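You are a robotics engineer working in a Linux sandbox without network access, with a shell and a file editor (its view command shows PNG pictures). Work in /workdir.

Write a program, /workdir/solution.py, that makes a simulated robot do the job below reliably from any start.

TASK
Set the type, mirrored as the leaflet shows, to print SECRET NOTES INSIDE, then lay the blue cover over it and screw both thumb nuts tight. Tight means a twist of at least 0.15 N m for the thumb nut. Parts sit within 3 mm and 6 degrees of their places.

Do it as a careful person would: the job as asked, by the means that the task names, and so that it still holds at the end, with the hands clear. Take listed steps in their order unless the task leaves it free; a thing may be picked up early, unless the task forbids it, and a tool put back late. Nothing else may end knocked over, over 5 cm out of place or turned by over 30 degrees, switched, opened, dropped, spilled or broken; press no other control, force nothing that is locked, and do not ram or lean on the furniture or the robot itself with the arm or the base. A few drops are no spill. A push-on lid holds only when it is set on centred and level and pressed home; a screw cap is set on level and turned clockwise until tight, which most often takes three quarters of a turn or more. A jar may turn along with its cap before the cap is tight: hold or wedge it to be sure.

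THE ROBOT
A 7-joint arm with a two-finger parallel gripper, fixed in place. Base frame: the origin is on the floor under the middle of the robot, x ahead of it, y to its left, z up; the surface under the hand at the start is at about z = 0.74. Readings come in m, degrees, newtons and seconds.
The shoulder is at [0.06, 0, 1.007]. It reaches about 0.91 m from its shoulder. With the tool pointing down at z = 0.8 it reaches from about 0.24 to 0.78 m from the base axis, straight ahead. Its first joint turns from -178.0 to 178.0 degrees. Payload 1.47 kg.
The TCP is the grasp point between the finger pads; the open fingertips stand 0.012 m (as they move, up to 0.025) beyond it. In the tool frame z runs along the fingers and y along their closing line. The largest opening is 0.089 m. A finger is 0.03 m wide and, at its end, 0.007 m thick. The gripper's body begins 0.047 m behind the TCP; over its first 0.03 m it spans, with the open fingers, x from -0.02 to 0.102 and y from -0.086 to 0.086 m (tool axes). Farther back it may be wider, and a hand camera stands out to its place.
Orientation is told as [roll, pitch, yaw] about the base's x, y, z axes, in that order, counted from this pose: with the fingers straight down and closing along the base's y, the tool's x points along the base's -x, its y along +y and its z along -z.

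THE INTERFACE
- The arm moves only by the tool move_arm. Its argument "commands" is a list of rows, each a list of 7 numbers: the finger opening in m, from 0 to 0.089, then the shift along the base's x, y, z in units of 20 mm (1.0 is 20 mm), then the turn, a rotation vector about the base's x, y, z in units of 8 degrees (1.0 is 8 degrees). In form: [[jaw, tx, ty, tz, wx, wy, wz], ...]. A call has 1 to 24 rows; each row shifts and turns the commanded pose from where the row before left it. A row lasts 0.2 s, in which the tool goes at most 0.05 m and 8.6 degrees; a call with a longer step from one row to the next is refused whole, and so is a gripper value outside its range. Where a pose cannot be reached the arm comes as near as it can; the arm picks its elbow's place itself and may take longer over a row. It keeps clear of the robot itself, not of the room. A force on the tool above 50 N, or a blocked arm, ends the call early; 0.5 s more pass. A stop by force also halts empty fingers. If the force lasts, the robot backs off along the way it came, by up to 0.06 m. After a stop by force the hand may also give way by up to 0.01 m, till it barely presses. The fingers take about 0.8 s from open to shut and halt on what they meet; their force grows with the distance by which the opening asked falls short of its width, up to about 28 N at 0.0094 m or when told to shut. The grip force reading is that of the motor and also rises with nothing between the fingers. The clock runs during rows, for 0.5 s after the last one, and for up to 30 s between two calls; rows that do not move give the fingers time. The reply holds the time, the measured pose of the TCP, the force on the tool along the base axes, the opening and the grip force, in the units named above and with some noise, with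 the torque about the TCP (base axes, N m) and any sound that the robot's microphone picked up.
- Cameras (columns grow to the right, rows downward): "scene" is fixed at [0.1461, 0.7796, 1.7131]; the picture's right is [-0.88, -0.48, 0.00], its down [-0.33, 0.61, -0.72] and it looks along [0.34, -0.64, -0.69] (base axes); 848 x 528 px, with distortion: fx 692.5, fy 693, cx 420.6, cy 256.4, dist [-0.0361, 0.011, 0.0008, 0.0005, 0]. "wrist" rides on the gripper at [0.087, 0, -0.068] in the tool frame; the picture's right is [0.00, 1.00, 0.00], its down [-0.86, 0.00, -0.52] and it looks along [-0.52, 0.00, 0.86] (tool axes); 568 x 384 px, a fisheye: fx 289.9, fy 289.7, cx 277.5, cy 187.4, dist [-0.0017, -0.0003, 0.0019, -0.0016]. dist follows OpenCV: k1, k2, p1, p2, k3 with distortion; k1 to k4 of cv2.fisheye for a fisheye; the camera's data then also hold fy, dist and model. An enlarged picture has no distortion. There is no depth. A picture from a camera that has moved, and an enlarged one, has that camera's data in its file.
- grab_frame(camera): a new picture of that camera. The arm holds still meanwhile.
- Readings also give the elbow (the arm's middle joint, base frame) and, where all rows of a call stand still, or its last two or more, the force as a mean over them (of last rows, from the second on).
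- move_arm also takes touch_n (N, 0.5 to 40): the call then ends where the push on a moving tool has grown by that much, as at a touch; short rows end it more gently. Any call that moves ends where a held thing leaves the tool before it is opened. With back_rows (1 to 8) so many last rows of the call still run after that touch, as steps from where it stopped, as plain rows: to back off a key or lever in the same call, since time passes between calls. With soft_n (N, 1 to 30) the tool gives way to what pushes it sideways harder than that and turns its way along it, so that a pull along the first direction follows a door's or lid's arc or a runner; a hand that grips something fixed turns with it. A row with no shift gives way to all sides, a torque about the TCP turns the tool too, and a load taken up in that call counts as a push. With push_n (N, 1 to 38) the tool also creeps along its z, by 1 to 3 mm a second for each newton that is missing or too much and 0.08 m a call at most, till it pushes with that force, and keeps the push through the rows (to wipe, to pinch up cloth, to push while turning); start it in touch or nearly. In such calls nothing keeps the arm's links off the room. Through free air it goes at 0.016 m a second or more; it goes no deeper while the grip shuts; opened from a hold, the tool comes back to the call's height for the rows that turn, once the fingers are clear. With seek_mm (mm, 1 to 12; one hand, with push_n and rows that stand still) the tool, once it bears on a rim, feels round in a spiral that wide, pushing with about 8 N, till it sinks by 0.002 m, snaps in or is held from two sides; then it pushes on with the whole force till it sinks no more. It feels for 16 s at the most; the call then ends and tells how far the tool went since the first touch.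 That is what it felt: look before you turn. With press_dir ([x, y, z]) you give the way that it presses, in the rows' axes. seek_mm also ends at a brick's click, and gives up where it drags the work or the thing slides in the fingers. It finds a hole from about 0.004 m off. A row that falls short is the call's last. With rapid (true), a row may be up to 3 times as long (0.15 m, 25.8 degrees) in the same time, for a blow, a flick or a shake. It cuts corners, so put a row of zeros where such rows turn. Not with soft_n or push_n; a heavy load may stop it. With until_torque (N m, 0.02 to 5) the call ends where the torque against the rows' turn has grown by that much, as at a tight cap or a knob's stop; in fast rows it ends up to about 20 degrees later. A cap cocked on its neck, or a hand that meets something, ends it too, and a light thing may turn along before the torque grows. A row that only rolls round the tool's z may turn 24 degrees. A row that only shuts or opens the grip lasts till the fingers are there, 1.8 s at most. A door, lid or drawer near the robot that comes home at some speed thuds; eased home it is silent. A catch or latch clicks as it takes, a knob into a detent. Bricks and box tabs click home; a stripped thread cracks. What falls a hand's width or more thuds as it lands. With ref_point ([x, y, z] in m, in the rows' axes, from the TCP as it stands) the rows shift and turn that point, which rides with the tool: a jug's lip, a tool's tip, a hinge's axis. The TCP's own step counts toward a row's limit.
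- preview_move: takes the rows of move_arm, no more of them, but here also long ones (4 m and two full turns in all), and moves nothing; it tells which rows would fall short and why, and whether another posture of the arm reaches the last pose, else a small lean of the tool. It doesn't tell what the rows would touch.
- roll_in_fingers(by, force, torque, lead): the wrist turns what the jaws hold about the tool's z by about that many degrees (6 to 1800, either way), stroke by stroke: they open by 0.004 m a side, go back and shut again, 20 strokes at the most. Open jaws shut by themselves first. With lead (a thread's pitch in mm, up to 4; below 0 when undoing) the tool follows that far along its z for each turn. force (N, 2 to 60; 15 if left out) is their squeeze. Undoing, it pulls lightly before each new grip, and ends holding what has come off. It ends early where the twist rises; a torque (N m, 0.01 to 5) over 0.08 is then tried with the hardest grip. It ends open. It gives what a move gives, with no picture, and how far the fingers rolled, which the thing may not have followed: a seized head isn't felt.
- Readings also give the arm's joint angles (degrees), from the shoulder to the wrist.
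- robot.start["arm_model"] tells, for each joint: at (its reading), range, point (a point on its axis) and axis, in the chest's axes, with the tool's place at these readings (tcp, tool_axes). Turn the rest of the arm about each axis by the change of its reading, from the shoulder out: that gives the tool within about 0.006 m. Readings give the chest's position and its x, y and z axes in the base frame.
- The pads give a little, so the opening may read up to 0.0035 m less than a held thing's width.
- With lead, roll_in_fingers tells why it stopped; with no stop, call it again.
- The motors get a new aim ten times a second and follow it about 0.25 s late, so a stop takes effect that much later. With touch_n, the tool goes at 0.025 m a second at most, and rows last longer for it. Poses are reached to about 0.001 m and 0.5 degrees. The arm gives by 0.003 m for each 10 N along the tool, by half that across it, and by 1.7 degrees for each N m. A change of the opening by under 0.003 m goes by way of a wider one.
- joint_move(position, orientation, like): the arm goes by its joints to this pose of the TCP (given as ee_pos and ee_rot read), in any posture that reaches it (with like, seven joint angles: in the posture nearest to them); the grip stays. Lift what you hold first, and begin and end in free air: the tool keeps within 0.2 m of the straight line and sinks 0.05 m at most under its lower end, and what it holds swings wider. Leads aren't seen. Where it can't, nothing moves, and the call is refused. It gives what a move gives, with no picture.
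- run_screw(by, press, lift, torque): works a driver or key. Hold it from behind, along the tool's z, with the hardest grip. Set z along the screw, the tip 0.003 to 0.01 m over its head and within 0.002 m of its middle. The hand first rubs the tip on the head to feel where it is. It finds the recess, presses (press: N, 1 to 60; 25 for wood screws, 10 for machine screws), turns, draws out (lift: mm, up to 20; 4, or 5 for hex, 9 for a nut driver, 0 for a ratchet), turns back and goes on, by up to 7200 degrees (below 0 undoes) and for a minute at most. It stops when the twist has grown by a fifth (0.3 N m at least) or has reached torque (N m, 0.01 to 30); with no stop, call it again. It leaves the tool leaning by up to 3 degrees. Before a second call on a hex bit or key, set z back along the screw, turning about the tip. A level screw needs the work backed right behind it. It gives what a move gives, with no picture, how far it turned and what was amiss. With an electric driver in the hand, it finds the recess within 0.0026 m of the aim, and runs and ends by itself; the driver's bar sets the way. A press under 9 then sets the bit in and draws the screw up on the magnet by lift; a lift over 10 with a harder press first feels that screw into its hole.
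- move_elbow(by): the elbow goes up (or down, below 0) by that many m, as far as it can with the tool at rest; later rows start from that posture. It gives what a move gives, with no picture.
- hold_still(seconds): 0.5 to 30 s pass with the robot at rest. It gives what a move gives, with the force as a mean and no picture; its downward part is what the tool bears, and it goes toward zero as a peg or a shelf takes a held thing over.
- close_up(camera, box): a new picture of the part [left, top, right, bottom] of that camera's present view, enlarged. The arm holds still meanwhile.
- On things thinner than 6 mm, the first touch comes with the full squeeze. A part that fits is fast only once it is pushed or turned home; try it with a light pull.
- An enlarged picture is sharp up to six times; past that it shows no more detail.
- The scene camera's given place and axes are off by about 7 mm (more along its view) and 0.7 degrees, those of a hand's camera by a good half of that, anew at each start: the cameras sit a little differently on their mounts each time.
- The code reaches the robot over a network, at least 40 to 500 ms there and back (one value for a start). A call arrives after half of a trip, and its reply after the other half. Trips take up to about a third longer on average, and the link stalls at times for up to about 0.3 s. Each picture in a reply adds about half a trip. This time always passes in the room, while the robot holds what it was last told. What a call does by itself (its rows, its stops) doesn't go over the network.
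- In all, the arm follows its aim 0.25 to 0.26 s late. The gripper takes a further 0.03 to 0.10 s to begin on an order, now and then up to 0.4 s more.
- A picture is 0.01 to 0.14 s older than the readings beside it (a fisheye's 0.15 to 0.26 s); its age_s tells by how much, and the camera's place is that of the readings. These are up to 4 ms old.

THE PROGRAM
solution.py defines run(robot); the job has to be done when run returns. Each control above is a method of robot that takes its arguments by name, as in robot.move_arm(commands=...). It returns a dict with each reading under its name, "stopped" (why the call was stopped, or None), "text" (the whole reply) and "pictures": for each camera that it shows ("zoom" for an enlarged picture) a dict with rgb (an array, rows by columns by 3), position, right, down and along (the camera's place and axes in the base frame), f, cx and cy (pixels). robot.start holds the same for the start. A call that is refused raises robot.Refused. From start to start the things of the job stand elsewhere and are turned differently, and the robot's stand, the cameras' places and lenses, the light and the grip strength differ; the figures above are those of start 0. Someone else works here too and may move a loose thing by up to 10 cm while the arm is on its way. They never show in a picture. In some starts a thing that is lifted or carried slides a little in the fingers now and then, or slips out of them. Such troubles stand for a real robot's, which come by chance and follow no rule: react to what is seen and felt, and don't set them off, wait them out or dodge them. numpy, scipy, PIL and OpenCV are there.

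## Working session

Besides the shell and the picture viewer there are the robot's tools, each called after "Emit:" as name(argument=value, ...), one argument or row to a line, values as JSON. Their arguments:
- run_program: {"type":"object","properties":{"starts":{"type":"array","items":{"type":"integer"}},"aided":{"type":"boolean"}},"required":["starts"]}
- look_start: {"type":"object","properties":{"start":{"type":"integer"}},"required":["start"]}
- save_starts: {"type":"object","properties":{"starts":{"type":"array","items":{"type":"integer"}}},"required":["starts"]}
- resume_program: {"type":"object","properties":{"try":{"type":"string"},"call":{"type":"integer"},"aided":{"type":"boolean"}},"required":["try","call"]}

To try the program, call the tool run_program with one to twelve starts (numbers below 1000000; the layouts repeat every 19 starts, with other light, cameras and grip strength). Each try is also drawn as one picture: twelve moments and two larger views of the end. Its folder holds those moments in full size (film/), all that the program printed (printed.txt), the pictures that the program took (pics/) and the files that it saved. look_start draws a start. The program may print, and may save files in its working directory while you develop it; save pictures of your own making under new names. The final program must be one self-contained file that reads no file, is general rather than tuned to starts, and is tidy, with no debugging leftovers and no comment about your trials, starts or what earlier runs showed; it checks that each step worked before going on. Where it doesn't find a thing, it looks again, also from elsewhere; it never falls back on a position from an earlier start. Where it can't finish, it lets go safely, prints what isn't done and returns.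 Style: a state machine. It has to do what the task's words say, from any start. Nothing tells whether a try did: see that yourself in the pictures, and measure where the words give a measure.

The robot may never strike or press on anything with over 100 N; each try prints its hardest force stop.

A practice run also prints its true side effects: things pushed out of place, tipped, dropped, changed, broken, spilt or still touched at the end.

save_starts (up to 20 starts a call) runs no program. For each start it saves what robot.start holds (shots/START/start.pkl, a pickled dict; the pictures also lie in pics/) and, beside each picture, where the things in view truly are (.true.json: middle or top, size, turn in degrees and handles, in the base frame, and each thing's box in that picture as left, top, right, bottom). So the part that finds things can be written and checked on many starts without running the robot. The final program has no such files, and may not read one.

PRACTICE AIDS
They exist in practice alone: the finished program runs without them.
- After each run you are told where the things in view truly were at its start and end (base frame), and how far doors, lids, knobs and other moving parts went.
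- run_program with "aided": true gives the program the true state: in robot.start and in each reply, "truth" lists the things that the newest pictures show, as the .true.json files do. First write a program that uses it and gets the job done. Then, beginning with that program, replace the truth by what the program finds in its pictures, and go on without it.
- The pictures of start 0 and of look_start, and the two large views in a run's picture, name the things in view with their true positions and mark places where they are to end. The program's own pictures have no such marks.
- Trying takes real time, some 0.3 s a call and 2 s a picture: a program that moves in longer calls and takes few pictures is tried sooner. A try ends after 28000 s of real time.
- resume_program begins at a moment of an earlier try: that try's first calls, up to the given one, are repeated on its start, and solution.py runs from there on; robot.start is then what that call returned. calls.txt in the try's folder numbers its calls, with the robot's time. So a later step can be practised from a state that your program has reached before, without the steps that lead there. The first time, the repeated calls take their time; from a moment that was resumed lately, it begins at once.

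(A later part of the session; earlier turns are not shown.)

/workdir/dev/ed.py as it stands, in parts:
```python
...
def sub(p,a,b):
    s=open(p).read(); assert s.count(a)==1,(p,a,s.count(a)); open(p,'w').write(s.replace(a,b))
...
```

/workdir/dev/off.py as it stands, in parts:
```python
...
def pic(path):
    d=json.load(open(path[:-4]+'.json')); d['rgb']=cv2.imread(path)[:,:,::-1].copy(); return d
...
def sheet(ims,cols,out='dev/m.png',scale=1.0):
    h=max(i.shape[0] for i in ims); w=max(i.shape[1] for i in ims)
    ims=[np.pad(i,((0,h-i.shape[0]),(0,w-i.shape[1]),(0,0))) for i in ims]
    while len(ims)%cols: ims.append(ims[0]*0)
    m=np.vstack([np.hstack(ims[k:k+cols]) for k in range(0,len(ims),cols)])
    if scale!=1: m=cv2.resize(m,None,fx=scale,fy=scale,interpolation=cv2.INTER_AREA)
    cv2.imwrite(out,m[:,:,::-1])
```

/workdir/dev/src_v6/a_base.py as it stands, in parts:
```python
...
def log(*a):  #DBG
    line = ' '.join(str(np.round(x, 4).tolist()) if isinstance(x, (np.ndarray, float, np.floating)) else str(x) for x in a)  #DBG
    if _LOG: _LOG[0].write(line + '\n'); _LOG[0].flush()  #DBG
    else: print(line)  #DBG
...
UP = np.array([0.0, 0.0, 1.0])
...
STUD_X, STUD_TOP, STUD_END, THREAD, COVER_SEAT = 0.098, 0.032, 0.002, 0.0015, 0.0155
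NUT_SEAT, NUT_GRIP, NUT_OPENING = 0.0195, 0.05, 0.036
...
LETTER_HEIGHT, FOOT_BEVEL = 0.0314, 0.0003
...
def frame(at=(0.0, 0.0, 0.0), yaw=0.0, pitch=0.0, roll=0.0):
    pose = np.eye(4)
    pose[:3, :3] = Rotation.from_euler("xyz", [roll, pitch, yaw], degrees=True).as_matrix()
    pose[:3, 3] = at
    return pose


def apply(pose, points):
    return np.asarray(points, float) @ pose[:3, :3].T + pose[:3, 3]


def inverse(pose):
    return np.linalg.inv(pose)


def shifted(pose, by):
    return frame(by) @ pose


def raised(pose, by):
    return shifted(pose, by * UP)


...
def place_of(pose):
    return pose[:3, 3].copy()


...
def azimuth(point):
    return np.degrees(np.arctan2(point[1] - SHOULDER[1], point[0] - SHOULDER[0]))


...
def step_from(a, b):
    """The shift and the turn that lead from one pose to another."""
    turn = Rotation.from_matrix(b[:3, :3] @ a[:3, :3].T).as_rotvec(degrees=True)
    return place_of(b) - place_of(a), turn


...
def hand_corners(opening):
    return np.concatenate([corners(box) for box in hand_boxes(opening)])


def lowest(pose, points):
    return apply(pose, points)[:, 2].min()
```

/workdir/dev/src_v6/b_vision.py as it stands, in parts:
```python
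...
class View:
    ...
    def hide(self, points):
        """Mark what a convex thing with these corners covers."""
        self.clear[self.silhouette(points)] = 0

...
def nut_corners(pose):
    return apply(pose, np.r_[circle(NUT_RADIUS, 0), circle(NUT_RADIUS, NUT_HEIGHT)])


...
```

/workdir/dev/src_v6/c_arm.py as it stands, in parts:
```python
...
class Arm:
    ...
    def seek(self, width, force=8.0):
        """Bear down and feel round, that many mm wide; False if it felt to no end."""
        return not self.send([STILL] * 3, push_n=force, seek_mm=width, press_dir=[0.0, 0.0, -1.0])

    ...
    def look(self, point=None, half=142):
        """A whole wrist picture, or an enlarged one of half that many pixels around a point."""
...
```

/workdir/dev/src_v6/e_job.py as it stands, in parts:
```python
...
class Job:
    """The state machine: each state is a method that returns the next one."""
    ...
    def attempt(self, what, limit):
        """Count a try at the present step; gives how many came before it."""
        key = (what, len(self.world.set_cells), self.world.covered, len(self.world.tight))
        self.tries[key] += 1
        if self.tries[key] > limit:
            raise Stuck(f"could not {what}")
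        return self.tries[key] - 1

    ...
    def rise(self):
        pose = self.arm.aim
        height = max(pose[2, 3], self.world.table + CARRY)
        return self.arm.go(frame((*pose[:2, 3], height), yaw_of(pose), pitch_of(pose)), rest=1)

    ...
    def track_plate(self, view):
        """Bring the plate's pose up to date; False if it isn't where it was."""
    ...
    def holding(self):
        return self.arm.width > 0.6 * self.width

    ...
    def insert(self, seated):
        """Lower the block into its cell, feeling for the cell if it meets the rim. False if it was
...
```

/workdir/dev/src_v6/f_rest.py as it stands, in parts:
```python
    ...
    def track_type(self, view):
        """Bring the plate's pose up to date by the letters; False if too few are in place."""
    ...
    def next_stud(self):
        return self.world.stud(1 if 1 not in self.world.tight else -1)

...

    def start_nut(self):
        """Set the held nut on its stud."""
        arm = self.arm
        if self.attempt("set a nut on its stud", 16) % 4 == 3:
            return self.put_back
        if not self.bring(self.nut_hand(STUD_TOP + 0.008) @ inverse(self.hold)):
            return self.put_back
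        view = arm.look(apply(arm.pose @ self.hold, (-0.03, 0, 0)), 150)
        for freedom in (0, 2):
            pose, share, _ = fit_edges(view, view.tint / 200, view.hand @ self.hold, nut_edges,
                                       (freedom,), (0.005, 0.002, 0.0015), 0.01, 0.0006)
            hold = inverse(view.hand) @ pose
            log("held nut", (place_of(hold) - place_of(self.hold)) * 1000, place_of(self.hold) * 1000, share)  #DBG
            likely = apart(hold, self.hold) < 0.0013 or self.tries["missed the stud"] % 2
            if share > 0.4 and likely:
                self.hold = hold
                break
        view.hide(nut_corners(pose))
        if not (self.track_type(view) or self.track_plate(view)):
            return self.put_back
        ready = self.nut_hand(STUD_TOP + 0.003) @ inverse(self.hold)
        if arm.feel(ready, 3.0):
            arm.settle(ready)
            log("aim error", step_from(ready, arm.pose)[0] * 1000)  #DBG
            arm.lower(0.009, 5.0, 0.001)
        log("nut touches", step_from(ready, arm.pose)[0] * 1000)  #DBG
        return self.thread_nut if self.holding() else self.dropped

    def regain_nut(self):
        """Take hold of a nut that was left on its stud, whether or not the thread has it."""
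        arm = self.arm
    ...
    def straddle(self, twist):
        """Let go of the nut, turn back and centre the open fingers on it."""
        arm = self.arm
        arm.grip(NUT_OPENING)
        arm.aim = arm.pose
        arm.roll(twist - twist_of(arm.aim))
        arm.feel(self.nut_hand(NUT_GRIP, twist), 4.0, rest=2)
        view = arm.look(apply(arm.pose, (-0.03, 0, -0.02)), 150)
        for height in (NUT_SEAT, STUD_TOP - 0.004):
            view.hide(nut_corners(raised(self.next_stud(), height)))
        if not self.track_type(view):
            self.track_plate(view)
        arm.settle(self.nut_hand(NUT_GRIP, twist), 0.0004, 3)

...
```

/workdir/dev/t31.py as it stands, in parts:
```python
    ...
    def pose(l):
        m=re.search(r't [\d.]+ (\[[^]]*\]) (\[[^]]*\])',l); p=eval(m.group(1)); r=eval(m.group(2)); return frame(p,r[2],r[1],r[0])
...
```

```bash
cd /workdir && sed -n 200,400p src/d_world.py; grep -n "^def \|^class " src/b_vision.py; ls runs/041_start61 runs/041_start61/pics | head -20; ls runs/041_start61/pics | tail -30
```

```text
    def within_work(self, points, margin):
        """Whether these places lie among those where the job's things were seen."""
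        ground = self.ground + list(apply(self.plate, PLATE_RIM[::9, 0])[:, :2])
        area = cv2.convexHull(np.float32(ground) * 1000)
        return [cv2.pointPolygonTest(area, tuple(point[:2] * 1000), True) > -1000 * margin
                for point in points]

    def unexplained(self, view):
        """A picture's wood and brass that nothing known accounts for, and the pixels that count."""
        blocks = [self.cell(index) for index in self.set_cells]
        blocks += [thing.pose for thing in self.things if thing.kind not in SOLIDS]
        nuts = [thing.pose for thing in self.things if thing.kind.endswith("nut")]
        nuts += [raised(self.stud(side), NUT_SEAT) for side in self.tight]
        known = [self.leaflet, *map(block_corners, blocks), *map(nut_corners, nuts)]
        bare = [apply(pose, RUBBER_CORNERS[1::2] * [0.8, 0.8, 1])
                for pose in blocks if pose[2, 2] > 0.99]
        if self.rest is not None:
            known.append(apply(self.rest, slab(np.add(REST_HALF, 0.009), -COVER_REST, 0, 1)))
        bar = slab((COVER_BODY[0], 0.006), COVER_THICK, COVER_THICK, 1)
        bare += [apply(cover.pose, bar + (0, y, 0))
                 for cover in self.loose("cover") for y in (0.0185, -0.0185)]
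        known, bare = (np.any([np.zeros(view.grey.shape), *map(view.silhouette, shapes)], 0)
                       for shapes in (known, bare))
        size = 2 * round(0.0012 * view.scale(view.eye * [1, 1, 0] + self.table * UP)) + 1
        known = cv2.dilate(np.uint8(known), np.ones((size, size))) > 0
        warm = np.clip((view.warmth - 0.1) / 0.12, 0, 1)
        counts = (view.clear > 0) & (~known | bare & (warm > 0.8))
        return warm * counts, counts

    def obstacles(self, but=None):
        clouds = [self.leaflet, apply(self.plate, PLATE_SOLID)]
        clouds += [apply(self.cell(index), BLOCK_SOLID) for index in self.set_cells]
        clouds += [apply(thing.pose, solid_of(thing.kind))
                   for thing in self.things if thing is not but]
        clouds += [apply(raised(self.stud(side), NUT_SEAT), NUT_SOLID) for side in self.tight]
        if self.covered:
            clouds.append(apply(raised(self.plate, COVER_SEAT), COVER_SOLID))
        if self.rest is not None:
            clouds.append(apply(self.rest, REST_SOLID))
        return np.concatenate(clouds)

    def has_room(self, hand, opening, obstacles, margin=0.003):
        """Whether the hand can come down to that pose and leave it again."""
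        poses = [raised(hand, by) for by in (0, 0.02, APPROACH)]
        return (all(reachable(pose) for pose in poses)
                and lowest(hand, hand_corners(0.03)) > self.table - 0.0002
                and all(gap(pose, opening, obstacles) > margin for pose in poses[:2])
                and all(gap(pose, opening, self.leaflet) > 0.008 for pose in poses))

    def grasp_for(self, thing, margin=0.003, skip=0):
        """The best way to take a thing that has room, or a later one."""
        obstacles = self.obstacles(but=thing)
        ways = {"nut": nut_grasps, "cover": cover_grasps}.get(
            thing.kind, stray_grasps if thing.kind in STRAY_PARTS else block_grasps)
        roomy = (grasp for grasp in ways(thing)
                 if self.has_room(grasp.hand, grasp.opening, obstacles, margin)
                 and gap(grasp.hand, grasp.width - 0.002, obstacles) > margin / 2)
        return [None, *itertools.islice(roomy, skip + 1)][-1]

    def free_places(self, near):
        """Places among the work, where there is table, that have room around them."""
        spots = grid(np.arange(0.36, 0.75, 0.015), np.arange(-0.6, 0.6, 0.015))
        spots = spots[self.within_work(spots, 0.01)]
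        room = cKDTree(self.obstacles()[:, :2]).query(spots)[0]
        order = np.argsort(np.linalg.norm(spots - near[:2], axis=1) - 8 * np.minimum(room, 0.055))
        return [np.r_[spot, self.table] for spot in spots[order][room[order] > 0.025]]

    def parking(self, kind, hold, pitch, opening, near):
        """A hand pose that puts the held thing down where it is easy to take again."""
        obstacles, fallback, checks = self.obstacles(), None, 0
        margin, patience = (0.001, 8) if kind in STRAY_PARTS else (0.008, 60)
        hanging = frame(pitch=pitch) @ hold
        points = apply(hanging, solid_of(kind))
        underside = frame((*points.mean(0)[:2], points[:, 2].min()),
                          round(yaw_of(hanging) / 90) * 90)
        for spot, twist in itertools.product(self.free_places(near), (180, 225, 135, 270, 90, 0)):
            hand = frame(spot, azimuth(spot) + twist) @ inverse(underside) @ frame(pitch=pitch)
            if (50 < twist_of(hand) < 310 and is_sideways(hand)
                    and self.has_room(hand, opening, obstacles, 0.008)):
                fallback, checks = hand if fallback is None else fallback, checks + 1
                again, outward = self.grasp_for(Thing(kind, hand @ hold), margin), spot * [1, 1, 0]
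                if again and again.final and reachable(shifted(again.hand, 0.03 * outward)):
                    return hand
                if checks > patience:
                    break
        return fallback

    def gate(self, pose):
        """A pose near this one at which the arm has room to move by its joints."""
        place = place_of(pose)
        place[:2] *= min(1, GATE_REACH / np.hypot(*place[:2]))
        place[2] = max(place[2], self.table + GATE_HEIGHT)
        return frame(place, azimuth(place) + twist_of(pose), pitch_of(pose))

    def route(self, start, goal, opening):
        """Hand poses from here to there, above the things and clear of the leaflet."""
        lifted = raised(start, max(0, self.table + CARRY - start[2, 3]))
        hub = np.r_[0.52, np.clip((start[1, 3] + goal[1, 3]) / 2, -0.25, 0.25),
                    max(lifted[2, 3], goal[2, 3])]
        hubs = [frame(hub, azimuth(hub) + twist_of(end), pitch_of(end)) for end in (start, goal)]
        ways = [[], hubs[:1], hubs[1:], hubs]
        if max(pitch_of(start), pitch_of(goal)) > 30 and abs(twist_of(start) - twist_of(goal)) > 30:
            upright = [frame(place_of(end), yaw_of(end), min(15, pitch_of(end)))
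                       for end in (lifted, goal)]
            ways = [upright, upright[:1], upright[1:]] + ways
        for stops in ways:
            stops = [lifted, *stops, goal]
            poses = [pose for a, b in zip(stops, stops[1:]) for pose in between(a, b)]
            if all(reachable(pose, 0.008, 10) and gap(pose, opening, self.leaflet) > 0.008
                   for pose in poses[:-1]):
                break
        return (between(start, lifted) if lifted[2, 3] > start[2, 3] + 0.002 else []) + poses


3:def pixels(lens, rays):
15:class View:
86:def read(channel, uv):
92:def sides(half, z, middle=(0.0, 0.0), spacing=0.005):
106:def facing(view, pose, edges):
112:def inward(edges):
116:def lowered_walls(view, pose, edges, thickness):
128:def plate_edges(view, pose):
137:def cover_rim():
145:def cover_edges(view, pose):
149:def nut_edges(view, pose):
154:def trace(view, channel, pose, edges, reach, contrast):
175:def misfit(view, pose, found):
180:def nudged(pose, change, freedoms):
190:def fit_edges(view, channel, pose, edges_of, freedoms, reaches, contrast=0.02, slack=0.0003):
204:def search(view, channel, edges, z, middle, half, yaws, step=0.002):
226:def find_plate(view, table, middle, half, yaw=-90.0, spread=90):
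231:def plate_support(view, pose):
241:def fit_plate(view, near):
256:def find_cover(view, z, middle, half):
260:def find_rest(view, cover, table):
272:def find_leaflet(view, table):
302:def glyph(letter, blur):
310:def unit(values):
322:def ink_at(letter, points, blur=3):
327:def blot_shapes():
339:def letter_misfit(view, letter, pose):
358:def likeness_of(rest):
362:def fit_letter(view, letter, pose):
376:class Thing:
382:def block_corners(pose):
386:def is_wooden(view, pose):
395:def read_letter(view, blot, centre, table):
411:def find_blocks(view, table):
439:def nut_corners(pose):
443:def find_nuts(view, z):
464:def stud_depth(view, near):
484:def fit_held_block(view, letter, expected):
518:def find_blobs(view, warm, z):
534:def inside(view, points, uv):
542:def warm_shape(view, kind, pose, uv, blur):
550:def fit_stray(evidence, near):
592:def jacobian(function, x, step=0.05):
597:def calibrate(views, plate):
runs/041_start61:
calls.txt
film
film.png
pics
printed.txt
solution.py

runs/041_start61/pics:
000_scene.json
000_scene.png
000_wrist.json
000_wrist.png
003_wrist.json
003_wrist.png
007_wrist.json
007_wrist.png
011_zoom.json
011_zoom.png
014_zoom.json
691_zoom.json
691_zoom.png
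697_zoom.json
697_zoom.png
701_zoom.json
701_zoom.png
711_zoom.json
711_zoom.png
716_zoom.json
716_zoom.png
719_zoom.json
719_zoom.png
728_zoom.json
728_zoom.png
750_zoom.json
750_zoom.png
768_zoom.json
768_zoom.png
795_zoom.json
795_zoom.png
799_zoom.json
799_zoom.png
804_zoom.json
804_zoom.png
812_zoom.json
812_zoom.png
832_zoom.json
832_zoom.png
851_zoom.json
851_zoom.png
```

```bash
cd /workdir && cat dev/off.py; cat dev/ed.py; cat dev/notype.py; cat dev/build.sh; ls runs | tail -40
```

```text
import sys,json,glob,time,os; import numpy as np, cv2
import types
S=types.ModuleType('S'); sys.modules['S']=S
exec(''.join(open(f).read() for f in sorted(glob.glob('/workdir/src/[a-z]_*.py'))),S.__dict__)
globals().update({k:v for k,v in S.__dict__.items() if not k.startswith('__')})
def pic(path):
    d=json.load(open(path[:-4]+'.json')); d['rgb']=cv2.imread(path)[:,:,::-1].copy(); return d
def view(path,opening=0.089,mount=np.zeros(6),white=np.ones(3,np.float32)):
    return View(pic(path),opening,np.asarray(mount),np.asarray(white,np.float32))
def white_of(path):
    rgb=pic(path)['rgb'][60:230,120:450].reshape(-1,3).astype(np.float32); w=np.median(rgb/(rgb.mean(1,keepdims=True)+1e-3),0); return w
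def draw(v,pts,img=None,col=(255,0,255)):
    img=v.picture['rgb'].copy() if img is None else img
    for p in v.project(pts):
        if np.all(np.abs(p)<1e4): cv2.circle(img,(int(round(p[0]*8)),int(round(p[1]*8))),8,col,-1,cv2.LINE_AA,3)
    return img
def sheet(ims,cols,out='dev/m.png',scale=1.0):
    h=max(i.shape[0] for i in ims); w=max(i.shape[1] for i in ims)
    ims=[np.pad(i,((0,h-i.shape[0]),(0,w-i.shape[1]),(0,0))) for i in ims]
    while len(ims)%cols: ims.append(ims[0]*0)
    m=np.vstack([np.hstack(ims[k:k+cols]) for k in range(0,len(ims),cols)])
    if scale!=1: m=cv2.resize(m,None,fx=scale,fy=scale,interpolation=cv2.INTER_AREA)
    cv2.imwrite(out,m[:,:,::-1])
import re
def sub(p,a,b):
    s=open(p).read(); assert s.count(a)==1,(p,a,s.count(a)); open(p,'w').write(s.replace(a,b))
def method(p,name,new):
    s=open(p).read(); m=re.search(r'^    def '+name+r'\(.*?(?=^    def |^    # -- |^\S|\Z)',s,re.S|re.M); assert m,name
    tail=re.search(r'\n*$',m.group(0)).group(0)
    open(p,'w').write(s[:m.start()]+(new.strip('\n')+tail if new else '')+s[m.end():])
def func(p,name,new):
    s=open(p).read(); m=re.search(r'^def '+name+r'\(.*?(?=^\S|\Z)',s,re.S|re.M); assert m,name
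    open(p,'w').write(s[:m.start()]+(new.strip('\n')+'\n\n\n' if new else '')+s[m.end():])
A,B,C,D,E,F=['/workdir/src/'+x+'.py' for x in 'a_base b_vision c_arm d_world e_job f_rest'.split()]

# dev: skip the type, then measure the nuts' torque curves
def _notype():
    Job.next_cell=lambda self:None
    def check_type(self):
        self.world.type={i:None for i in range(17)}; return self.choose
    Job.check_type=check_type
    Job.read_type=lambda self,view:None
    Job.track_type=lambda self,view:not self.world.covered
    Job.missing=lambda self:Counter(["nut"]*(2-len(self.world.tight))+["cover"]*(not self.world.covered))-Counter(t.kind for t in self.world.things)
    orig=Job.finish
    def finish(self):
        arm,w=self.arm,self.world
        def sweep(name,step,count):
            out=[]
            for k in range(count):
                arm.send([(np.zeros(3),step*arm.aim[:3,2])]+[STILL]*2); T=[arm.reply['ft_torque'][2]]
                for _ in range(4): T.append(arm.robot.hold_still(seconds=0.5)['ft_torque'][2])
                out.append(f"{twist_of(arm.pose)-250:.0f}:{np.mean(T):.2f}")
            log("UNDO",name,' '.join(out))
        for side,tight in ((1,[]),(-1,[1])):
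            w.tight=tight; arm.jaw=NUT_OPENING
            self.travel(self.nut_hand(NUT_GRIP+0.03,250)); self.straddle(250); arm.grip(0.0)
            if side<0: sweep('on',-2.0,8)
            sweep('back',3.0,22); sweep('again',-3.0,28)
            arm.grip(NUT_OPENING); self.rise()
        w.tight=[1,-1]
        return orig(self)
    Job.finish=finish
_notype()
#!/bin/bash
cd /workdir; cat src/[a-z]_*.py $1 > solution.py; python3 -m py_compile solution.py && echo built
036_start40
036_start41
036_start42
036_start43
036_start44
036_start45
036_start46
036_start47
036_start48
036_start49
037_start45
037_start50
037_start51
037_start52
037_start53
037_start54
037_start55
037_start56
038_start0
038_start45
038_start48
038_start51
038_start53
039_start48
039_start51
040_start45
040_start48
040_start51
041_start51
041_start57
041_start58
041_start59
041_start60
041_start61
041_start62
041_start63
041_start64
041_start65
041_start66
041_start67
```

```bash
cd /workdir && sed -n 1,260p src/b_vision.py; sed -n 436,482p src/b_vision.py
```

```text
# ---------------------------------------------------------------- pictures

def pixels(lens, rays):
    """Pixels of rays given in the camera's axes; a whole wrist picture is a fisheye's."""
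    if lens.get("model") == "fisheye":
        radius = np.hypot(rays[..., 0], rays[..., 1]) + 1e-12
        angle = np.arctan2(radius, rays[..., 2])
        gain = angle * np.polyval([*lens["dist"][::-1], 1.0], angle ** 2) / radius
    else:
        gain = 1 / np.maximum(rays[..., 2], 1e-3)
    return (rays[..., :2] * gain[..., None] * [lens["f"], lens.get("fy", lens["f"])]
            + [lens["cx"], lens["cy"]])


class View:
    """A wrist picture with its camera, corrected for how the camera really sits."""

    def __init__(self, picture, opening, mount, white):
        self.picture = picture
        rgb = cv2.GaussianBlur(np.asarray(picture["rgb"], np.float32) / white, (0, 0), 0.6)
        self.grey = rgb.mean(2)
        self.light = self.grey / (cv2.GaussianBlur(self.grey, (0, 0), 15) + 12)
        self.tint = rgb[..., 0] - rgb[..., 2]
        self.warmth = self.tint / (rgb[..., 0] + rgb[..., 2] + 16)
        self.blue = np.clip(-self.warmth, 0, None)
        u, _, vt = np.linalg.svd([picture["right"], picture["down"], picture["along"]])
        self.given_axes = u @ vt
        self.hand = np.eye(4)
        self.hand[:3, :3] = self.given_axes.T @ CAMERA_AXES
        self.hand[:3, 3] = picture["position"] - self.hand[:3, :3] @ CAMERA_AT
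        self.set_mount(mount)
        self.clear = np.ones(self.grey.shape, np.float32)
        for box in hand_boxes(opening)[:6]:
            self.hide(apply(self.hand, corners(box + [[-0.001], [0.001]])))

    def copy(self):
        twin = copy(self)
        twin.clear = self.clear.copy()
        return twin

    def set_mount(self, mount):
        self.axes = Rotation.from_rotvec(mount[3:]).as_matrix() @ self.given_axes
        self.eye = np.asarray(self.picture["position"]) + mount[:3] @ self.given_axes

    def project(self, points):
        return pixels(self.picture, (np.asarray(points) - self.eye) @ self.axes.T)

    def scale(self, point):
        """Pixels for each m at that point."""
        return self.picture["f"] / np.linalg.norm(point - self.eye, axis=-1)

    def silhouette(self, points):
        mask = np.zeros(self.grey.shape, np.uint8)
        hull = cv2.convexHull(np.round(self.project(points) * 8).astype(np.int32))
        return cv2.fillConvexPoly(mask, hull, 1, shift=3) > 0

    def hide(self, points):
        """Mark what a convex thing with these corners covers."""
        self.clear[self.silhouette(points)] = 0

    def sample(self, channel, points):
        return read(channel, self.project(points))

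    def sees(self, points):
        return self.sample(self.clear, points) > 0.99

    def chart(self, channel, middle, half, step):
        """A channel and its clear part as seen from straight above, x to the right, y down."""
        line = np.arange(-round(half / step), round(half / step) + 1) * step
        points = np.stack([*np.meshgrid(line, line), np.zeros((len(line),) * 2)], -1) + middle
        uv = self.project(points).astype(np.float32)
        return (cv2.remap(channel, uv, None, cv2.INTER_LINEAR, borderMode=cv2.BORDER_REPLICATE),
                cv2.remap(self.clear, uv, None, cv2.INTER_LINEAR) > 0.99, points)

    def footprint(self, z):
        """Middle and half width of what an enlarged picture shows at that height."""
        lens = self.picture
        height, width = self.grey.shape
        rays = np.c_[(grid([0, width], [0, height]) - [lens["cx"], lens["cy"]]) / lens["f"],
                     np.ones(4)] @ self.axes
        rays[:, 2] = np.minimum(rays[:, 2], -0.5 * np.hypot(rays[:, 0], rays[:, 1]))
        ground = self.eye + rays * ((z - self.eye[2]) / rays[:, 2:])
        return (ground.min(0) + ground.max(0)) / 2, np.ptp(ground, axis=0).max() / 2


def read(channel, uv):
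    return map_coordinates(channel, [uv[..., 1], uv[..., 0]], order=1)


# ---------------------------------------------------------------- fitting outlines

def sides(half, z, middle=(0.0, 0.0), spacing=0.005):
    """Points on a level rectangle, each with its outward direction."""
    edges = []
    for axis, sign in itertools.product((0, 1), (1, -1)):
        count = int(2 * half[1 - axis] / spacing)
        part = np.zeros((count, 2, 3))
        part[:, 0] = (*middle, z)
        part[:, 0, axis] += sign * half[axis]
        part[:, 0, 1 - axis] += np.linspace(-1, 1, count) * (half[1 - axis] - 0.003)
        part[:, 1, axis] = sign
        edges.append(part)
    return np.concatenate(edges)


def facing(view, pose, edges):
    """How squarely the wall under each edge faces the camera, below 0 if it is turned away."""
    sight = apply(inverse(pose), view.eye) - edges[:, 0]
    return (sight * edges[:, 1]).sum(1) / np.linalg.norm(sight, axis=1)


def inward(edges):
    return edges * [[1], [-1]]


def lowered_walls(view, pose, edges, thickness):
    """The silhouette of a slab: its lower edge where its wall is seen, else its upper one."""
    edges = edges.copy()
    edges[facing(view, pose, edges) > 0, 0, 2] -= thickness
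    return edges


PLATE_RIM = sides(PLATE_HALF, PLATE_TOP)
PLATE_FACE = sides(np.subtract(PLATE_HALF, 0.0002), PLATE_TOP)
CELL_RIMS = np.concatenate([sides(CELL_HALF, PLATE_TOP, (x, y), 0.0045) for _, x, y in CELLS])


def plate_edges(view, pose):
    """The plate's edges that show well from here, with the direction in which it gets lighter."""
    scale = view.scale(place_of(pose))
    return np.concatenate([lowered_walls(view, pose, PLATE_RIM, PLATE_TOP),
                           inward(PLATE_FACE)[facing(view, pose, PLATE_FACE) * scale > 300],
                           CELL_RIMS[facing(view, pose, CELL_RIMS) * scale < -420]])


@cache
def cover_rim():
    body, tab = sides(COVER_BODY, COVER_THICK), sides(COVER_TAB, COVER_THICK)
    slots = [sides((0.011 * len(word) - 0.0015, 0.0105), COVER_THICK, (0, (1 - row) * 0.037))
             for row, word in enumerate(LINES)]
    return np.concatenate([body[abs(body[:, 0, 1]) > COVER_TAB[1] + 0.002],
                           tab[abs(tab[:, 0, 0]) > COVER_BODY[0] + 0.002], *map(inward, slots)])


def cover_edges(view, pose):
    return inward(lowered_walls(view, pose, cover_rim(), COVER_THICK))


def nut_edges(view, pose):
    rim = np.stack([circle(NUT_RADIUS - 0.0003, NUT_HEIGHT - 0.0005, 72), circle(1, 0, 72)], 1)
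    return inward(lowered_walls(view, pose, rim, NUT_HEIGHT - 0.001))


def trace(view, channel, pose, edges, reach, contrast):
    """Find each edge across its direction; gives the points found, their pixels and normals."""
    points, rising = apply(pose, edges[:, 0]), edges[:, 1] @ pose[:3, :3].T
    uv = view.project(points)
    along = view.project(points + 1e-4 * np.cross(pose[:3, 2], rising)) - uv
    along /= np.linalg.norm(along, axis=1, keepdims=True)
    normal = along[:, ::-1] * [-1, 1]
    normal *= np.sign(((view.project(points + 1e-4 * rising) - uv) * normal).sum(1))[:, None]
    reach = max(2.0, reach * view.scale(place_of(pose)))
    steps = np.arange(-reach, reach + 0.01, 0.25)
    line = uv[:, None] + steps[:, None] * normal[:, None]
    profile = sum(read(channel, line + k * along[:, None]) for k in (-1.5, 0, 1.5)) / 3
    slope = gaussian_filter1d(np.gradient(profile, steps, axis=1), 2, axis=1)
    seen = (read(view.clear, line) > 0.99).all(1)
    peak = slope.argmax(1).clip(1, len(steps) - 2)
    a, b, c = (slope[np.arange(len(peak)), peak + k] for k in (-1, 0, 1))
    offset = steps[peak] + 0.25 * np.clip(0.5 * (a - c) / (a - 2 * b + c - 1e-9), -1, 1)
    good = seen & (b > contrast) & (peak > 1) & (peak < len(steps) - 2)
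    return edges[good, 0], (uv + offset[:, None] * normal)[good], normal[good], seen.sum()


def misfit(view, pose, found):
    points, uv, normal, _ = found
    return ((view.project(apply(pose, points)) - uv) * normal).sum(1)


def nudged(pose, change, freedoms):
    """The pose moved in its own axes; freedoms 0 to 5 are x, y, z, roll, pitch and yaw."""
    full = np.zeros(6)
    full[list(freedoms)] = change
    return pose @ frame(full[:3] / 1000, *full[:2:-1])


LEVEL, FREE = (0, 1, 5), (0, 1, 2, 3, 4, 5)


def fit_edges(view, channel, pose, edges_of, freedoms, reaches, contrast=0.02, slack=0.0003):
    """Fit a thing's edges; gives its pose, the share of its edges that fit and what was found."""
    for reach in reaches:
        found = trace(view, channel, pose, edges_of(view, pose), reach, contrast)
        if len(found[0]) < 12:
            return pose, 0.0, found
        tolerance = max(0.7, slack * view.scale(place_of(pose)))
        change = least_squares(
            lambda x: np.r_[misfit(view, nudged(pose, x, freedoms), found), 0.05 * x],
            np.zeros(len(freedoms)), loss="cauchy", f_scale=tolerance * max(0.5, reach / 0.003)).x
        pose = nudged(pose, change, freedoms)
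    return pose, (abs(misfit(view, pose, found)) < tolerance).sum() / found[3], found


def search(view, channel, edges, z, middle, half, yaws, step=0.002):
    """The level pose at which a flat outline best matches the picture."""
    image, clear, points = view.chart(channel, (*middle[:2], z + edges[0, 0, 2]), half, step)
    slopes = np.stack(np.gradient(cv2.GaussianBlur(image, (0, 0), 1.5))[::-1], -1)
    slopes /= np.linalg.norm(slopes, axis=-1, keepdims=True) + 0.015
    slopes *= cv2.erode(clear.astype(np.uint8), np.ones((7, 7)))[..., None]
    size = int(np.linalg.norm(edges[:, 0, :2], axis=1).max() / step) + 2
    best = (-1.0, None)
    for yaw in yaws:
        turned = apply(frame(yaw=yaw), edges)
        column, row = np.round(turned[:, 0, :2] / step).astype(int).T + size
        stencil = np.zeros((2 * size + 1, 2 * size + 1, 2), np.float32)
        stencil[row, column] = turned[:, 1, :2] / len(edges)
        score = sum(cv2.filter2D(slopes[..., k], -1, stencil[..., k],
                                 borderType=cv2.BORDER_CONSTANT) for k in (0, 1))
        if score.max() > best[0]:
            best = (score.max(), frame((*points.reshape(-1, 3)[score.argmax(), :2], z), yaw))
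    return best[1], best[0]


# ---------------------------------------------------------------- finding the things

def find_plate(view, table, middle, half, yaw=-90.0, spread=90):
    yaws = yaw + np.arange(-spread, spread + 1, 2)
    return search(view, view.light, PLATE_RIM, table, middle, half, yaws)


def plate_support(view, pose):
    """The share of the plate's edges that are seen where they should be, lengthwise or across."""
    edges, shares = plate_edges(view, pose), []
    for axis in (0, 1):
        found = trace(view, view.light, pose, edges[edges[:, 1, axis] != 0], 0.0012, 0.02)
        near = abs(misfit(view, pose, found)) < max(0.8, 0.0005 * view.scale(place_of(pose)))
        shares.append(near.sum() / max(found[3], 10))
    return min(shares)


def fit_plate(view, near):
    """The plate's pose, a few mm from that one at most, and how well the picture supports it."""
    best = (near, 0.0)
    starts = [(near, (0.0012, 0.001))] + [(near @ frame((x, y, 0)), (0.0035, 0.002, 0.001))
                                          for x in (0, 0.004, -0.004) for y in (0, 0.004, -0.004)]
    for start, reaches in starts:
        pose = fit_edges(view, view.light, start, plate_edges, LEVEL, reaches)[0]
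        support = plate_support(view, pose)
        if support > best[1] + 0.05:
            best = (pose, support)
        if best[1] > 0.8:
            break
    return best


def find_cover(view, z, middle, half):
    return search(view, view.blue, inward(cover_rim()), z, middle, half, np.arange(-180, 0, 2.5))


def find_rest(view, cover, table):
    return blocks


def nut_corners(pose):
    return apply(pose, np.r_[circle(NUT_RADIUS, 0), circle(NUT_RADIUS, NUT_HEIGHT)])


def find_nuts(view, z):
    """The nuts that lie at that height: round, of the right size, yellow and with a hole."""
    step = 0.001
    warmth, clear, points = view.chart(view.warmth, *view.footprint(z + NUT_HEIGHT), step)
    radius = np.hypot(*np.mgrid[-24:25, -24:25]) * step
    rim, around = (0.010 < radius) & (radius < 0.013), (0.018 < radius) & (radius < 0.024)
    stencil = rim / rim.sum() - around / around.sum()
    score = cv2.filter2D(np.clip(warmth, 0, 0.9) * clear, -1, stencil)
    peaks = (score > 0.2) & (score == cv2.dilate(score, np.ones((21, 21))))
    nuts = []
    for centre in points[peaks]:
        pose, share, _ = fit_edges(view, view.warmth, frame((*centre[:2], z)), nut_edges, (0, 1),
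                                   (0.005, 0.003, 0.002), contrast=0.01, slack=0.0007)
        if view.sees(nut_corners(pose)).all():
            brass = np.percentile(view.warmth[view.silhouette(nut_corners(pose))], 90)
            beside = view.sample(view.warmth, apply(pose, circle(0.027, NUT_HEIGHT / 2)))
            if (brass > 0.5 and share > 0.4 or share > 0.9) and np.mean(beside > 0.4) < 0.2:
                nuts.append(Thing("nut", pose, share))
    return nuts


def stud_depth(view, near):
    """How far the stud's grey end lies below the top of the nut, or None if it doesn't show."""
    def far_rim(view, pose):
        edges = nut_edges(view, pose)
        return edges[edges[:, 0, 2] > NUT_HEIGHT / 2]

    fits = [fit_edges(view, view.tint / 200, raised(near, by), far_rim, (0, 1), (0.003, 0.0015),
                      0.01, 0.0006) for by in (0, 0.003)]
    pose, share, _ = max(fits, key=lambda fit: fit[1])
    sight = apply(inverse(pose), view.eye) - NUT_HEIGHT * UP
    hole = grid(*[np.linspace(-0.004, 0.004, 33)] * 2, [NUT_HEIGHT])
    grey = hole[view.sample(view.warmth, apply(pose, hole)) < 0.12]
    log("stud", share, len(grey))  #DBG
    if share < 0.4 or len(grey) < 100:
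        return None
    along = grey[:, :2] @ sight[:2] / np.linalg.norm(sight[:2])
    log("stud ends", np.percentile(along, [2, 50, 98]) * 1000, sight[2] / np.linalg.norm(sight[:2]))  #DBG
    return (np.percentile(along, 2) + STUD_END) * sight[2] / np.linalg.norm(sight[:2])
```

```bash
cd /workdir && python3 - <<'E'
import sys; sys.path.insert(0,'dev')
from off import *
ims=[]
for r,ns in (('041_start61',['728','750','812']),):
    for n in ns: ims.append(pic(f'runs/{r}/pics/{n}_zoom.png')['rgb'])
print([i.shape for i in ims])
sheet(ims,3,scale=0.8)
E
tail -30 runs/041_start61/calls.txt; ls runs/041_start65/pics | grep png | tail -28
```

```text
[(568, 568, 3), (568, 568, 3), (568, 568, 3)]
786 1666.6 s move_arm
787 1668.3 s move_arm
788 1669.5 s move_arm
789 1675.2 s move_arm
790 1680.1 s move_arm
791 1680.4 s close_up
792 1682.9 s move_arm
793 1684.2 s move_arm
794 1685.4 s move_arm
795 1686.7 s move_arm
796 1688.0 s move_arm
797 1689.2 s move_arm
798 1691.5 s move_arm
799 1693.2 s move_arm
800 1698.9 s move_arm
801 1702.9 s move_arm
802 1704.6 s move_arm
803 1706.3 s move_arm
804 1708.0 s move_arm
805 1709.6 s move_arm
806 1711.3 s move_arm
807 1712.9 s move_arm
808 1714.6 s move_arm
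809 1716.3 s move_arm
810 1717.6 s move_arm
811 1718.8 s move_arm
812 1722.5 s move_arm
813 1727.9 s move_arm
814 1729.2 s move_arm
815 1730.5 s move_arm
737_zoom.png
746_zoom.png
756_zoom.png
763_zoom.png
769_zoom.png
773_zoom.png
782_zoom.png
787_zoom.png
791_zoom.png
801_zoom.png
806_zoom.png
810_zoom.png
820_zoom.png
825_zoom.png
828_zoom.png
830_zoom.png
839_zoom.png
844_zoom.png
848_zoom.png
858_zoom.png
880_zoom.png
911_zoom.png
915_zoom.png
919_zoom.png
925_zoom.png
948_zoom.png
970_zoom.png
998_zoom.png
```

View /workdir/dev/m.png

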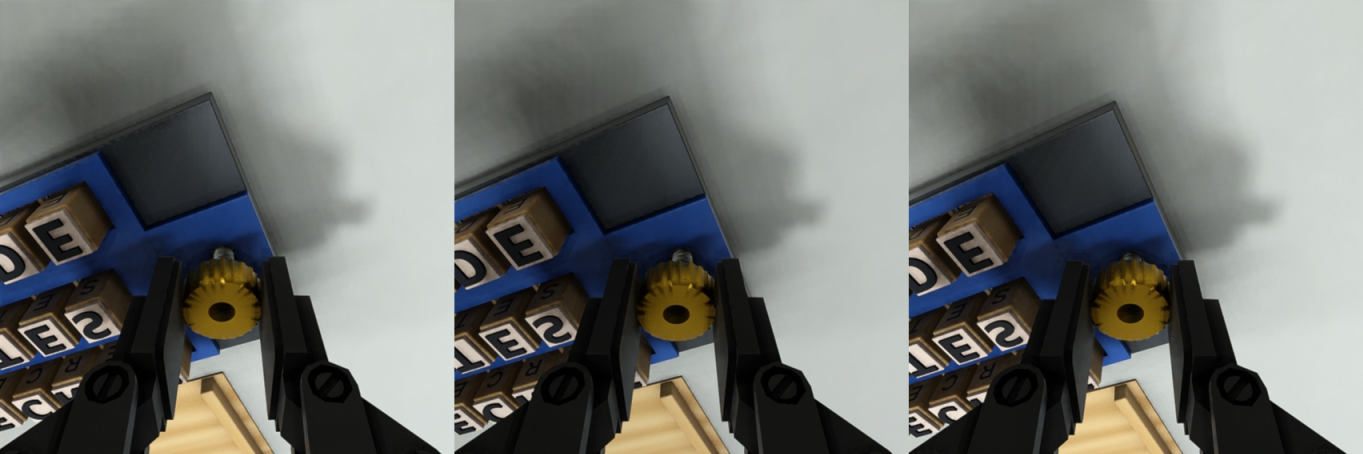

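```bash
cd /workdir && cat runs/041_start61/pics/728_zoom.json; echo; cat runs/041_start61/pics/000_wrist.json; echo; cat runs/041_start61/pics/011_zoom.json; echo; sed -n 597,640p src/b_vision.py; sed -n 336,375p src/b_vision.py; grep -h "^type\|^plate\|nut touches\|nut sunk\|held nut\|STATE start_nut\|STATE thread\|STATE turn_nut" runs/037_start54/log.txt | tail -70 | cut -c1-150 | head -60
```

```text
{"position": [0.4369, 0.06, 0.8755], "right": [0.368, 0.9298, 0.0008], "down": [0.7986, -0.3165, 0.5118], "along": [0.4762, -0.1877, -0.8591], "f": 446.0, "cx": 284.9, "cy": 284.7, "age_s": 0.192}
{"position": [0.343, -0.3159, 1.0977], "right": [-0.0017, 1.0, 0.0016], "down": [0.8564, 0.0007, 0.5163], "along": [0.5163, 0.0022, -0.8564], "f": 289.9, "cx": 277.5, "cy": 187.4, "fy": 289.7, "dist": [-0.0017, -0.0003, 0.0019, -0.0016], "model": "fisheye", "age_s": 0.19}
{"position": [0.5244, -0.1698, 0.9815], "right": [-1.0, -0.0011, 0.0036], "down": [0.001, 0.8558, 0.5174], "along": [-0.0036, 0.5174, -0.8558], "f": 383.3, "cx": 284.9, "cy": 343.5, "age_s": 0.192}
def calibrate(views, plate):
    """Fit how the camera sits and where the plate lies to pictures from several sides."""
    def matches(depth):
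        for view in views:
            view.set_mount(np.r_[0, 0, depth, 0, 0, 0])
        return [find_plate(view, plate[2, 3], place_of(plate), 0.16, yaw_of(plate), 8)
                for view in views]

    depth = max(np.arange(-0.03, 0.031, 0.004),
                key=lambda depth: sum(score for _, score in matches(depth)))
    found = [fit_edges(view, view.light, pose, plate_edges, FREE, (0.004, 0.003, 0.002))[2]
             for view, (pose, _) in zip(views, matches(depth))]
    log("depth", depth)  #DBG

    def residuals(x):
        for view in views:
            view.set_mount(x[:6] / 1000)
        pose = nudged(plate, x[6:], (0, 1, 2, 5))
        return np.concatenate([misfit(view, pose, edges) for view, edges in zip(views, found)])

    x = np.r_[0, 0, 1000 * depth, np.zeros(7)]
    for scale, reach in ((5.0, 0.003), (1.0, 0.002), (0.4, 0.0015), (0.4, 0.0015)):
        x = least_squares(lambda x: np.r_[residuals(x), 0.02 * x], x,
                          loss="cauchy", f_scale=scale).x
        residuals(x)
        pose = nudged(plate, x[6:], (0, 1, 2, 5))
        found = [trace(view, view.light, pose, plate_edges(view, pose), reach, 0.02)
                 for view in views]
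    shares = [(abs(misfit(view, pose, edges)) < 0.7).sum() / max(edges[3], 60)
              for view, edges in zip(views, found)]
    log("calibration", x.round(2), np.round(shares, 2), [e[3] for e in found], place_of(pose).round(5), yaw_of(pose))  #DBG
    return x[:6] / 1000, pose, min(shares)


    return names, np.array(shapes)


def letter_misfit(view, letter, pose):
    """A function that tells, for poses near this one, what the letter leaves unexplained of the
    block's top. The letter is raised, so its walls show, and the light on it is uneven."""
    sight = FACE - apply(inverse(pose), view.eye)
    blur = max(2, round(1e4 / view.scale(apply(pose, FACE[0]))))
    ink = np.max([ink_at(letter, FACE - sight / sight[:, 2:] * depth, blur)
                  for depth in (0, 0.0004, 0.0008)], 0)
    lettered = np.linalg.qr(np.c_[SHADING * (1 - ink)[:, None], ink])[0]

    def rest(poses):
        seen = view.sample(view.grey, np.array([apply(pose, FACE) for pose in poses]))
        seen = np.minimum(seen, 1.2 * np.percentile(seen, 85, axis=1, keepdims=True))
        plain = seen - seen @ SHADING @ SHADING.T
        left = np.where((plain @ ink)[:, None] < 0, seen - seen @ lettered @ lettered.T, plain)
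        grain = np.full((len(seen), 1), 20.0)
        return np.c_[left, grain] / np.linalg.norm(np.c_[plain, grain], axis=1, keepdims=True)
    return rest


def likeness_of(rest):
    return np.sqrt(max(0.0, 1 - (rest ** 2).sum()))


def fit_letter(view, letter, pose):
    """Fit a standing block by the letter on its top; gives the pose and the likeness, 1 at best."""
    rest = letter_misfit(view, letter, pose)
    nearby = [shifted(pose, by) for by in grid(*[np.linspace(-0.0018, 0.0018, 5)] * 2, [0.0])]
    pose = nearby[(rest(nearby) ** 2).sum(1).argmin()]
    probes = [nudged(np.eye(4), change, LEVEL) for change in (np.zeros(3), *PROBES, *-PROBES)]
    for _ in range(6):
        left = rest(pose @ probes)
        change = np.linalg.lstsq((left[1:4] - left[4:]).T / 2, -left[0], rcond=None)[0]
        pose = nudged(pose, np.clip(change, -3, 3) @ PROBES, LEVEL)
    return pose, likeness_of(rest([pose]))


@dataclass
plate [570.8002, -71.0237] -89.6229 share 0.9796
plate [570.7772, -71.0038] -89.6279 share 1.0
plate [570.4957, -70.4994] -89.7474 share 1.0
plate [570.0156, -70.5373] -89.4871 share 1.0
plate [569.0681, -70.2254] -89.9907 share 1.0
plate [569.1559, -70.4525] -89.8375 share 1.0
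plate [569.2097, -70.4515] -90.0077 share 1.0
plate [569.5129, -70.676] -89.9683 share 1.0
plate [569.4688, -70.6287] -90.0297 share 1.0
plate [569.5071, -70.542] -90.0441 share 1.0
plate [569.6589, -70.2463] -90.0279 share 1.0
plate [569.5776, -70.7536] -90.0372 share 1.0
plate [569.5839, -70.5055] -90.0177 share 0.5
plate [569.9714, -70.8539] -90.0415 share 0.9714
plate [569.68, -70.8313] -90.0399 share 0.9412
plate [569.2333, -70.3969] -90.0497 share 1.0
type 8 [0.2605, -0.6295, 0.0142] [0.15, -0.12, 0.11, 0.01, 0.16, 0.1, 0.04, -0.04, 0.02, 0.05, -0.3, -0.15, -0.14, 0.06, -0.2, 0.06]
type 9 [-0.0465, -0.0262, 0.0064] [0.12, -0.22, 0.11, -0.0, 0.14, 0.1, 0.04, -0.07, 0.02, 0.04, -0.01, 0.22, -0.25, -0.22, -0.1, -0.0, -0.19, 0.09]
plate [569.1739, -70.2501] -90.0209 share 1.0
STATE start_nut 1465 ('nut', [0.6418, 0.0982, 0.7404], 0)
held nut [-0.3203, 0.0, -0.0006] [-0.0677, 0.0, -26.8203] 0.6818
type 4 [0.316, -1.1541, -0.0113] [-0.07, 0.03, 0.21, -0.05, -0.0, -0.06, -0.07, 0.1]
nut touches [-0.124, 0.5641, -6.4482]
STATE thread_nut 1493 ('nut', [0.6418, 0.0982, 0.7404], 0)
nut sunk 0.0286
STATE turn_nut 1555 ('nut', [0.6418, 0.0982, 0.7404], 0)
type 4 [-0.2642, 0.2484, -0.0791] [-0.01, 0.02, 0.07, -0.05, -0.03, -0.12, -0.03, 0.16]
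STATE turn_nut 1587 ('nut', [0.6418, 0.0982, 0.7404], 0)
type 4 [0.0232, -0.1165, 0.0224] [0.06, 0.0, 0.08, -0.03, -0.06, -0.13, -0.08, 0.18]
STATE turn_nut 1623 ('nut', [0.6418, 0.0982, 0.7404], 0)
type 4 [-0.002, 0.1822, -0.0475] [-0.01, 0.02, 0.08, -0.05, -0.03, -0.12, -0.03, 0.16]
STATE turn_nut 1652 ('nut', [0.6418, 0.0982, 0.7404], 0)
type 4 [0.0774, -0.157, -0.0172] [0.01, 0.02, 0.08, -0.05, -0.04, -0.11, -0.05, 0.16]
STATE turn_nut 1696 ('nut', [0.6418, 0.0982, 0.7404], 0)
type 4 [-0.04, -0.1641, -0.019] [-0.0, 0.02, 0.08, -0.05, -0.02, -0.11, -0.05, 0.17]
STATE turn_nut 1731 ('nut', [0.6418, 0.0982, 0.7404], 0)
type 4 [-0.0145, -0.0009, -0.0225] [0.01, 0.02, 0.08, -0.04, -0.03, -0.12, -0.05, 0.17]
type 3 [0.0848, 0.8445, -0.0241] [0.03, -0.13, 0.09, 0.17, -0.14, -0.02]
STATE turn_nut 1802 ('nut', [0.6418, 0.0982, 0.7404], 0)
type 4 [0.0017, -0.6723, -0.0455] [-0.05, 0.03, 0.07, -0.04, 0.01, -0.11, -0.02, 0.14]
plate [568.4417, -70.1556] -90.2783 share 0.7
STATE start_nut 1863 ('nut', [0.5325, -0.2672, 0.7404], 0)
held nut [0.055, -0.0, 0.0002] [0.0069, 0.0, -27.5404] 0.8864
plate [569.7368, -72.3576] -90.3125 share 0.8
nut touches [0.6412, -0.0477, -2.747]
STATE thread_nut 1886 ('nut', [0.5325, -0.2672, 0.7404], 0)
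nut sunk 0.0322
STATE start_nut 1932 ('nut', [0.5325, -0.2672, 0.7404], 0)
held nut [0.9449, -0.0, 0.0033] [0.0619, -0.0, -28.4933] 0.8409
plate [569.859, -71.8869] -90.2561 share 0.8667
nut touches [-0.889, 1.339, -7.3406]
STATE thread_nut 1959 ('nut', [0.5325, -0.2672, 0.7404], 0)
nut sunk 0.0277
STATE turn_nut 1998 ('nut', [0.5325, -0.2672, 0.7404], 0)
plate [569.4251, -72.4652] -90.0177 share 0.6
STATE turn_nut 2024 ('nut', [0.5325, -0.2672, 0.7404], 0)
plate [569.6346, -71.9944] -89.9126 share 0.8333
STATE turn_nut 2056 ('nut', [0.5325, -0.2672, 0.7404], 0)
plate [569.3625, -72.2551] -89.9357 share 0.7273
STATE turn_nut 2087 ('nut', [0.5325, -0.2672, 0.7404], 0)
```

```bash
cd /workdir && python3 - <<'E'
import sys; sys.path.insert(0,'dev')
from ed import *
sub(F,'''    def start_nut(self):
        """Set the held nut on its stud."""
''','''    def track_stud(self):
        """Bring the plate's pose up to date from above a stud, by the letters next to it or else
        by the plate's corner; False if neither is where it was."""
        arm, stud = self.arm, self.next_stud()
        letters = (place_of(stud) + place_of(self.world.plate)) / 2 + LETTER_HEIGHT * UP
        if self.track_type(arm.look(letters, 130)):
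            return True
        view = arm.look(apply(arm.pose, (-0.03, 0, -0.02)), 150)
        for height in (NUT_SEAT, STUD_TOP - 0.004, STUD_TOP + 0.008):
            view.hide(nut_corners(raised(stud, height)))
        return self.track_plate(view)

    def start_nut(self):
        """Set the held nut on its stud, feeling for the stud if the nut bears on its end."""
''')
sub(F,'''        view.hide(nut_corners(pose))
        if not (self.track_type(view) or self.track_plate(view)):
''','''        if not self.track_stud():
''')
sub(F,'''        log("nut touches", step_from(ready, arm.pose)[0] * 1000)  #DBG
''','''        log("nut touches", step_from(ready, arm.pose)[0] * 1000)  #DBG
        if self.holding() and (arm.pose[2, 3] > ready[2, 3] - 0.005 or turn % 4):
            arm.seek(3.0)
            log("nut seeks", step_from(ready, arm.pose)[0] * 1000)  #DBG
''')
sub(F,'''        if self.attempt("set a nut on its stud", 16) % 4 == 3:
''','''        turn = self.attempt("set a nut on its stud", 16)
        if turn % 4 == 3:
''')
sub(F,'''        view = arm.look(apply(arm.pose, (-0.03, 0, -0.02)), 150)
        for height in (NUT_SEAT, STUD_TOP - 0.004):
            view.hide(nut_corners(raised(self.next_stud(), height)))
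        if not self.track_type(view):
            self.track_plate(view)
''','''        self.track_stud()
''')
sub(D,'''            hand = frame(spot, azimuth(spot) + twist) @ inverse(underside) @ frame(pitch=pitch)
''','''            hand = frame(spot, azimuth(spot) + twist) @ inverse(underside) @ frame(pitch=pitch)
            hand = raised(hand, max(0, self.table - lowest(hand, hand_corners(0.03))))
''')
E
cat > dev/x14.py <<'E'

# dev: aim the nut off on purpose, do not tighten
def _x14():
    Job.next_cell=lambda self:None
    def check_type(self):
        self.world.type={i:None for i in range(17)}; return self.choose
    Job.check_type=check_type
    Job.read_type=lambda self,view:None
    Job.track_type=lambda self,view:not self.world.covered
    Job.missing=lambda self:Counter(["nut"]*(2-len(self.world.tight))+["cover"]*(not self.world.covered))-Counter(t.kind for t in self.world.things)
    orig=Job.track_stud
    def track_stud(self):
        ok=orig(self)
        if self.hold is not None:
            rng=np.random.default_rng(int(self.world.plate[0,3]*1e7))
            r=rng.uniform(1.0,3.5); a=rng.uniform(0,2*np.pi)
            log("OFFSET",r*np.cos(a),r*np.sin(a))
            self.world.plate=shifted(self.world.plate,(r*np.cos(a)/1e3,r*np.sin(a)/1e3,0))
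        return ok
    Job.track_stud=track_stud
    def turn_nut(self):
        self.straddle(335)
        self.world.tight.append(-1 if 1 in self.world.tight else 1)
        self.rise(); return self.choose
    Job.turn_nut=turn_nut
_x14()
E
sh dev/build.sh dev/x14.py
```

```text
built
```

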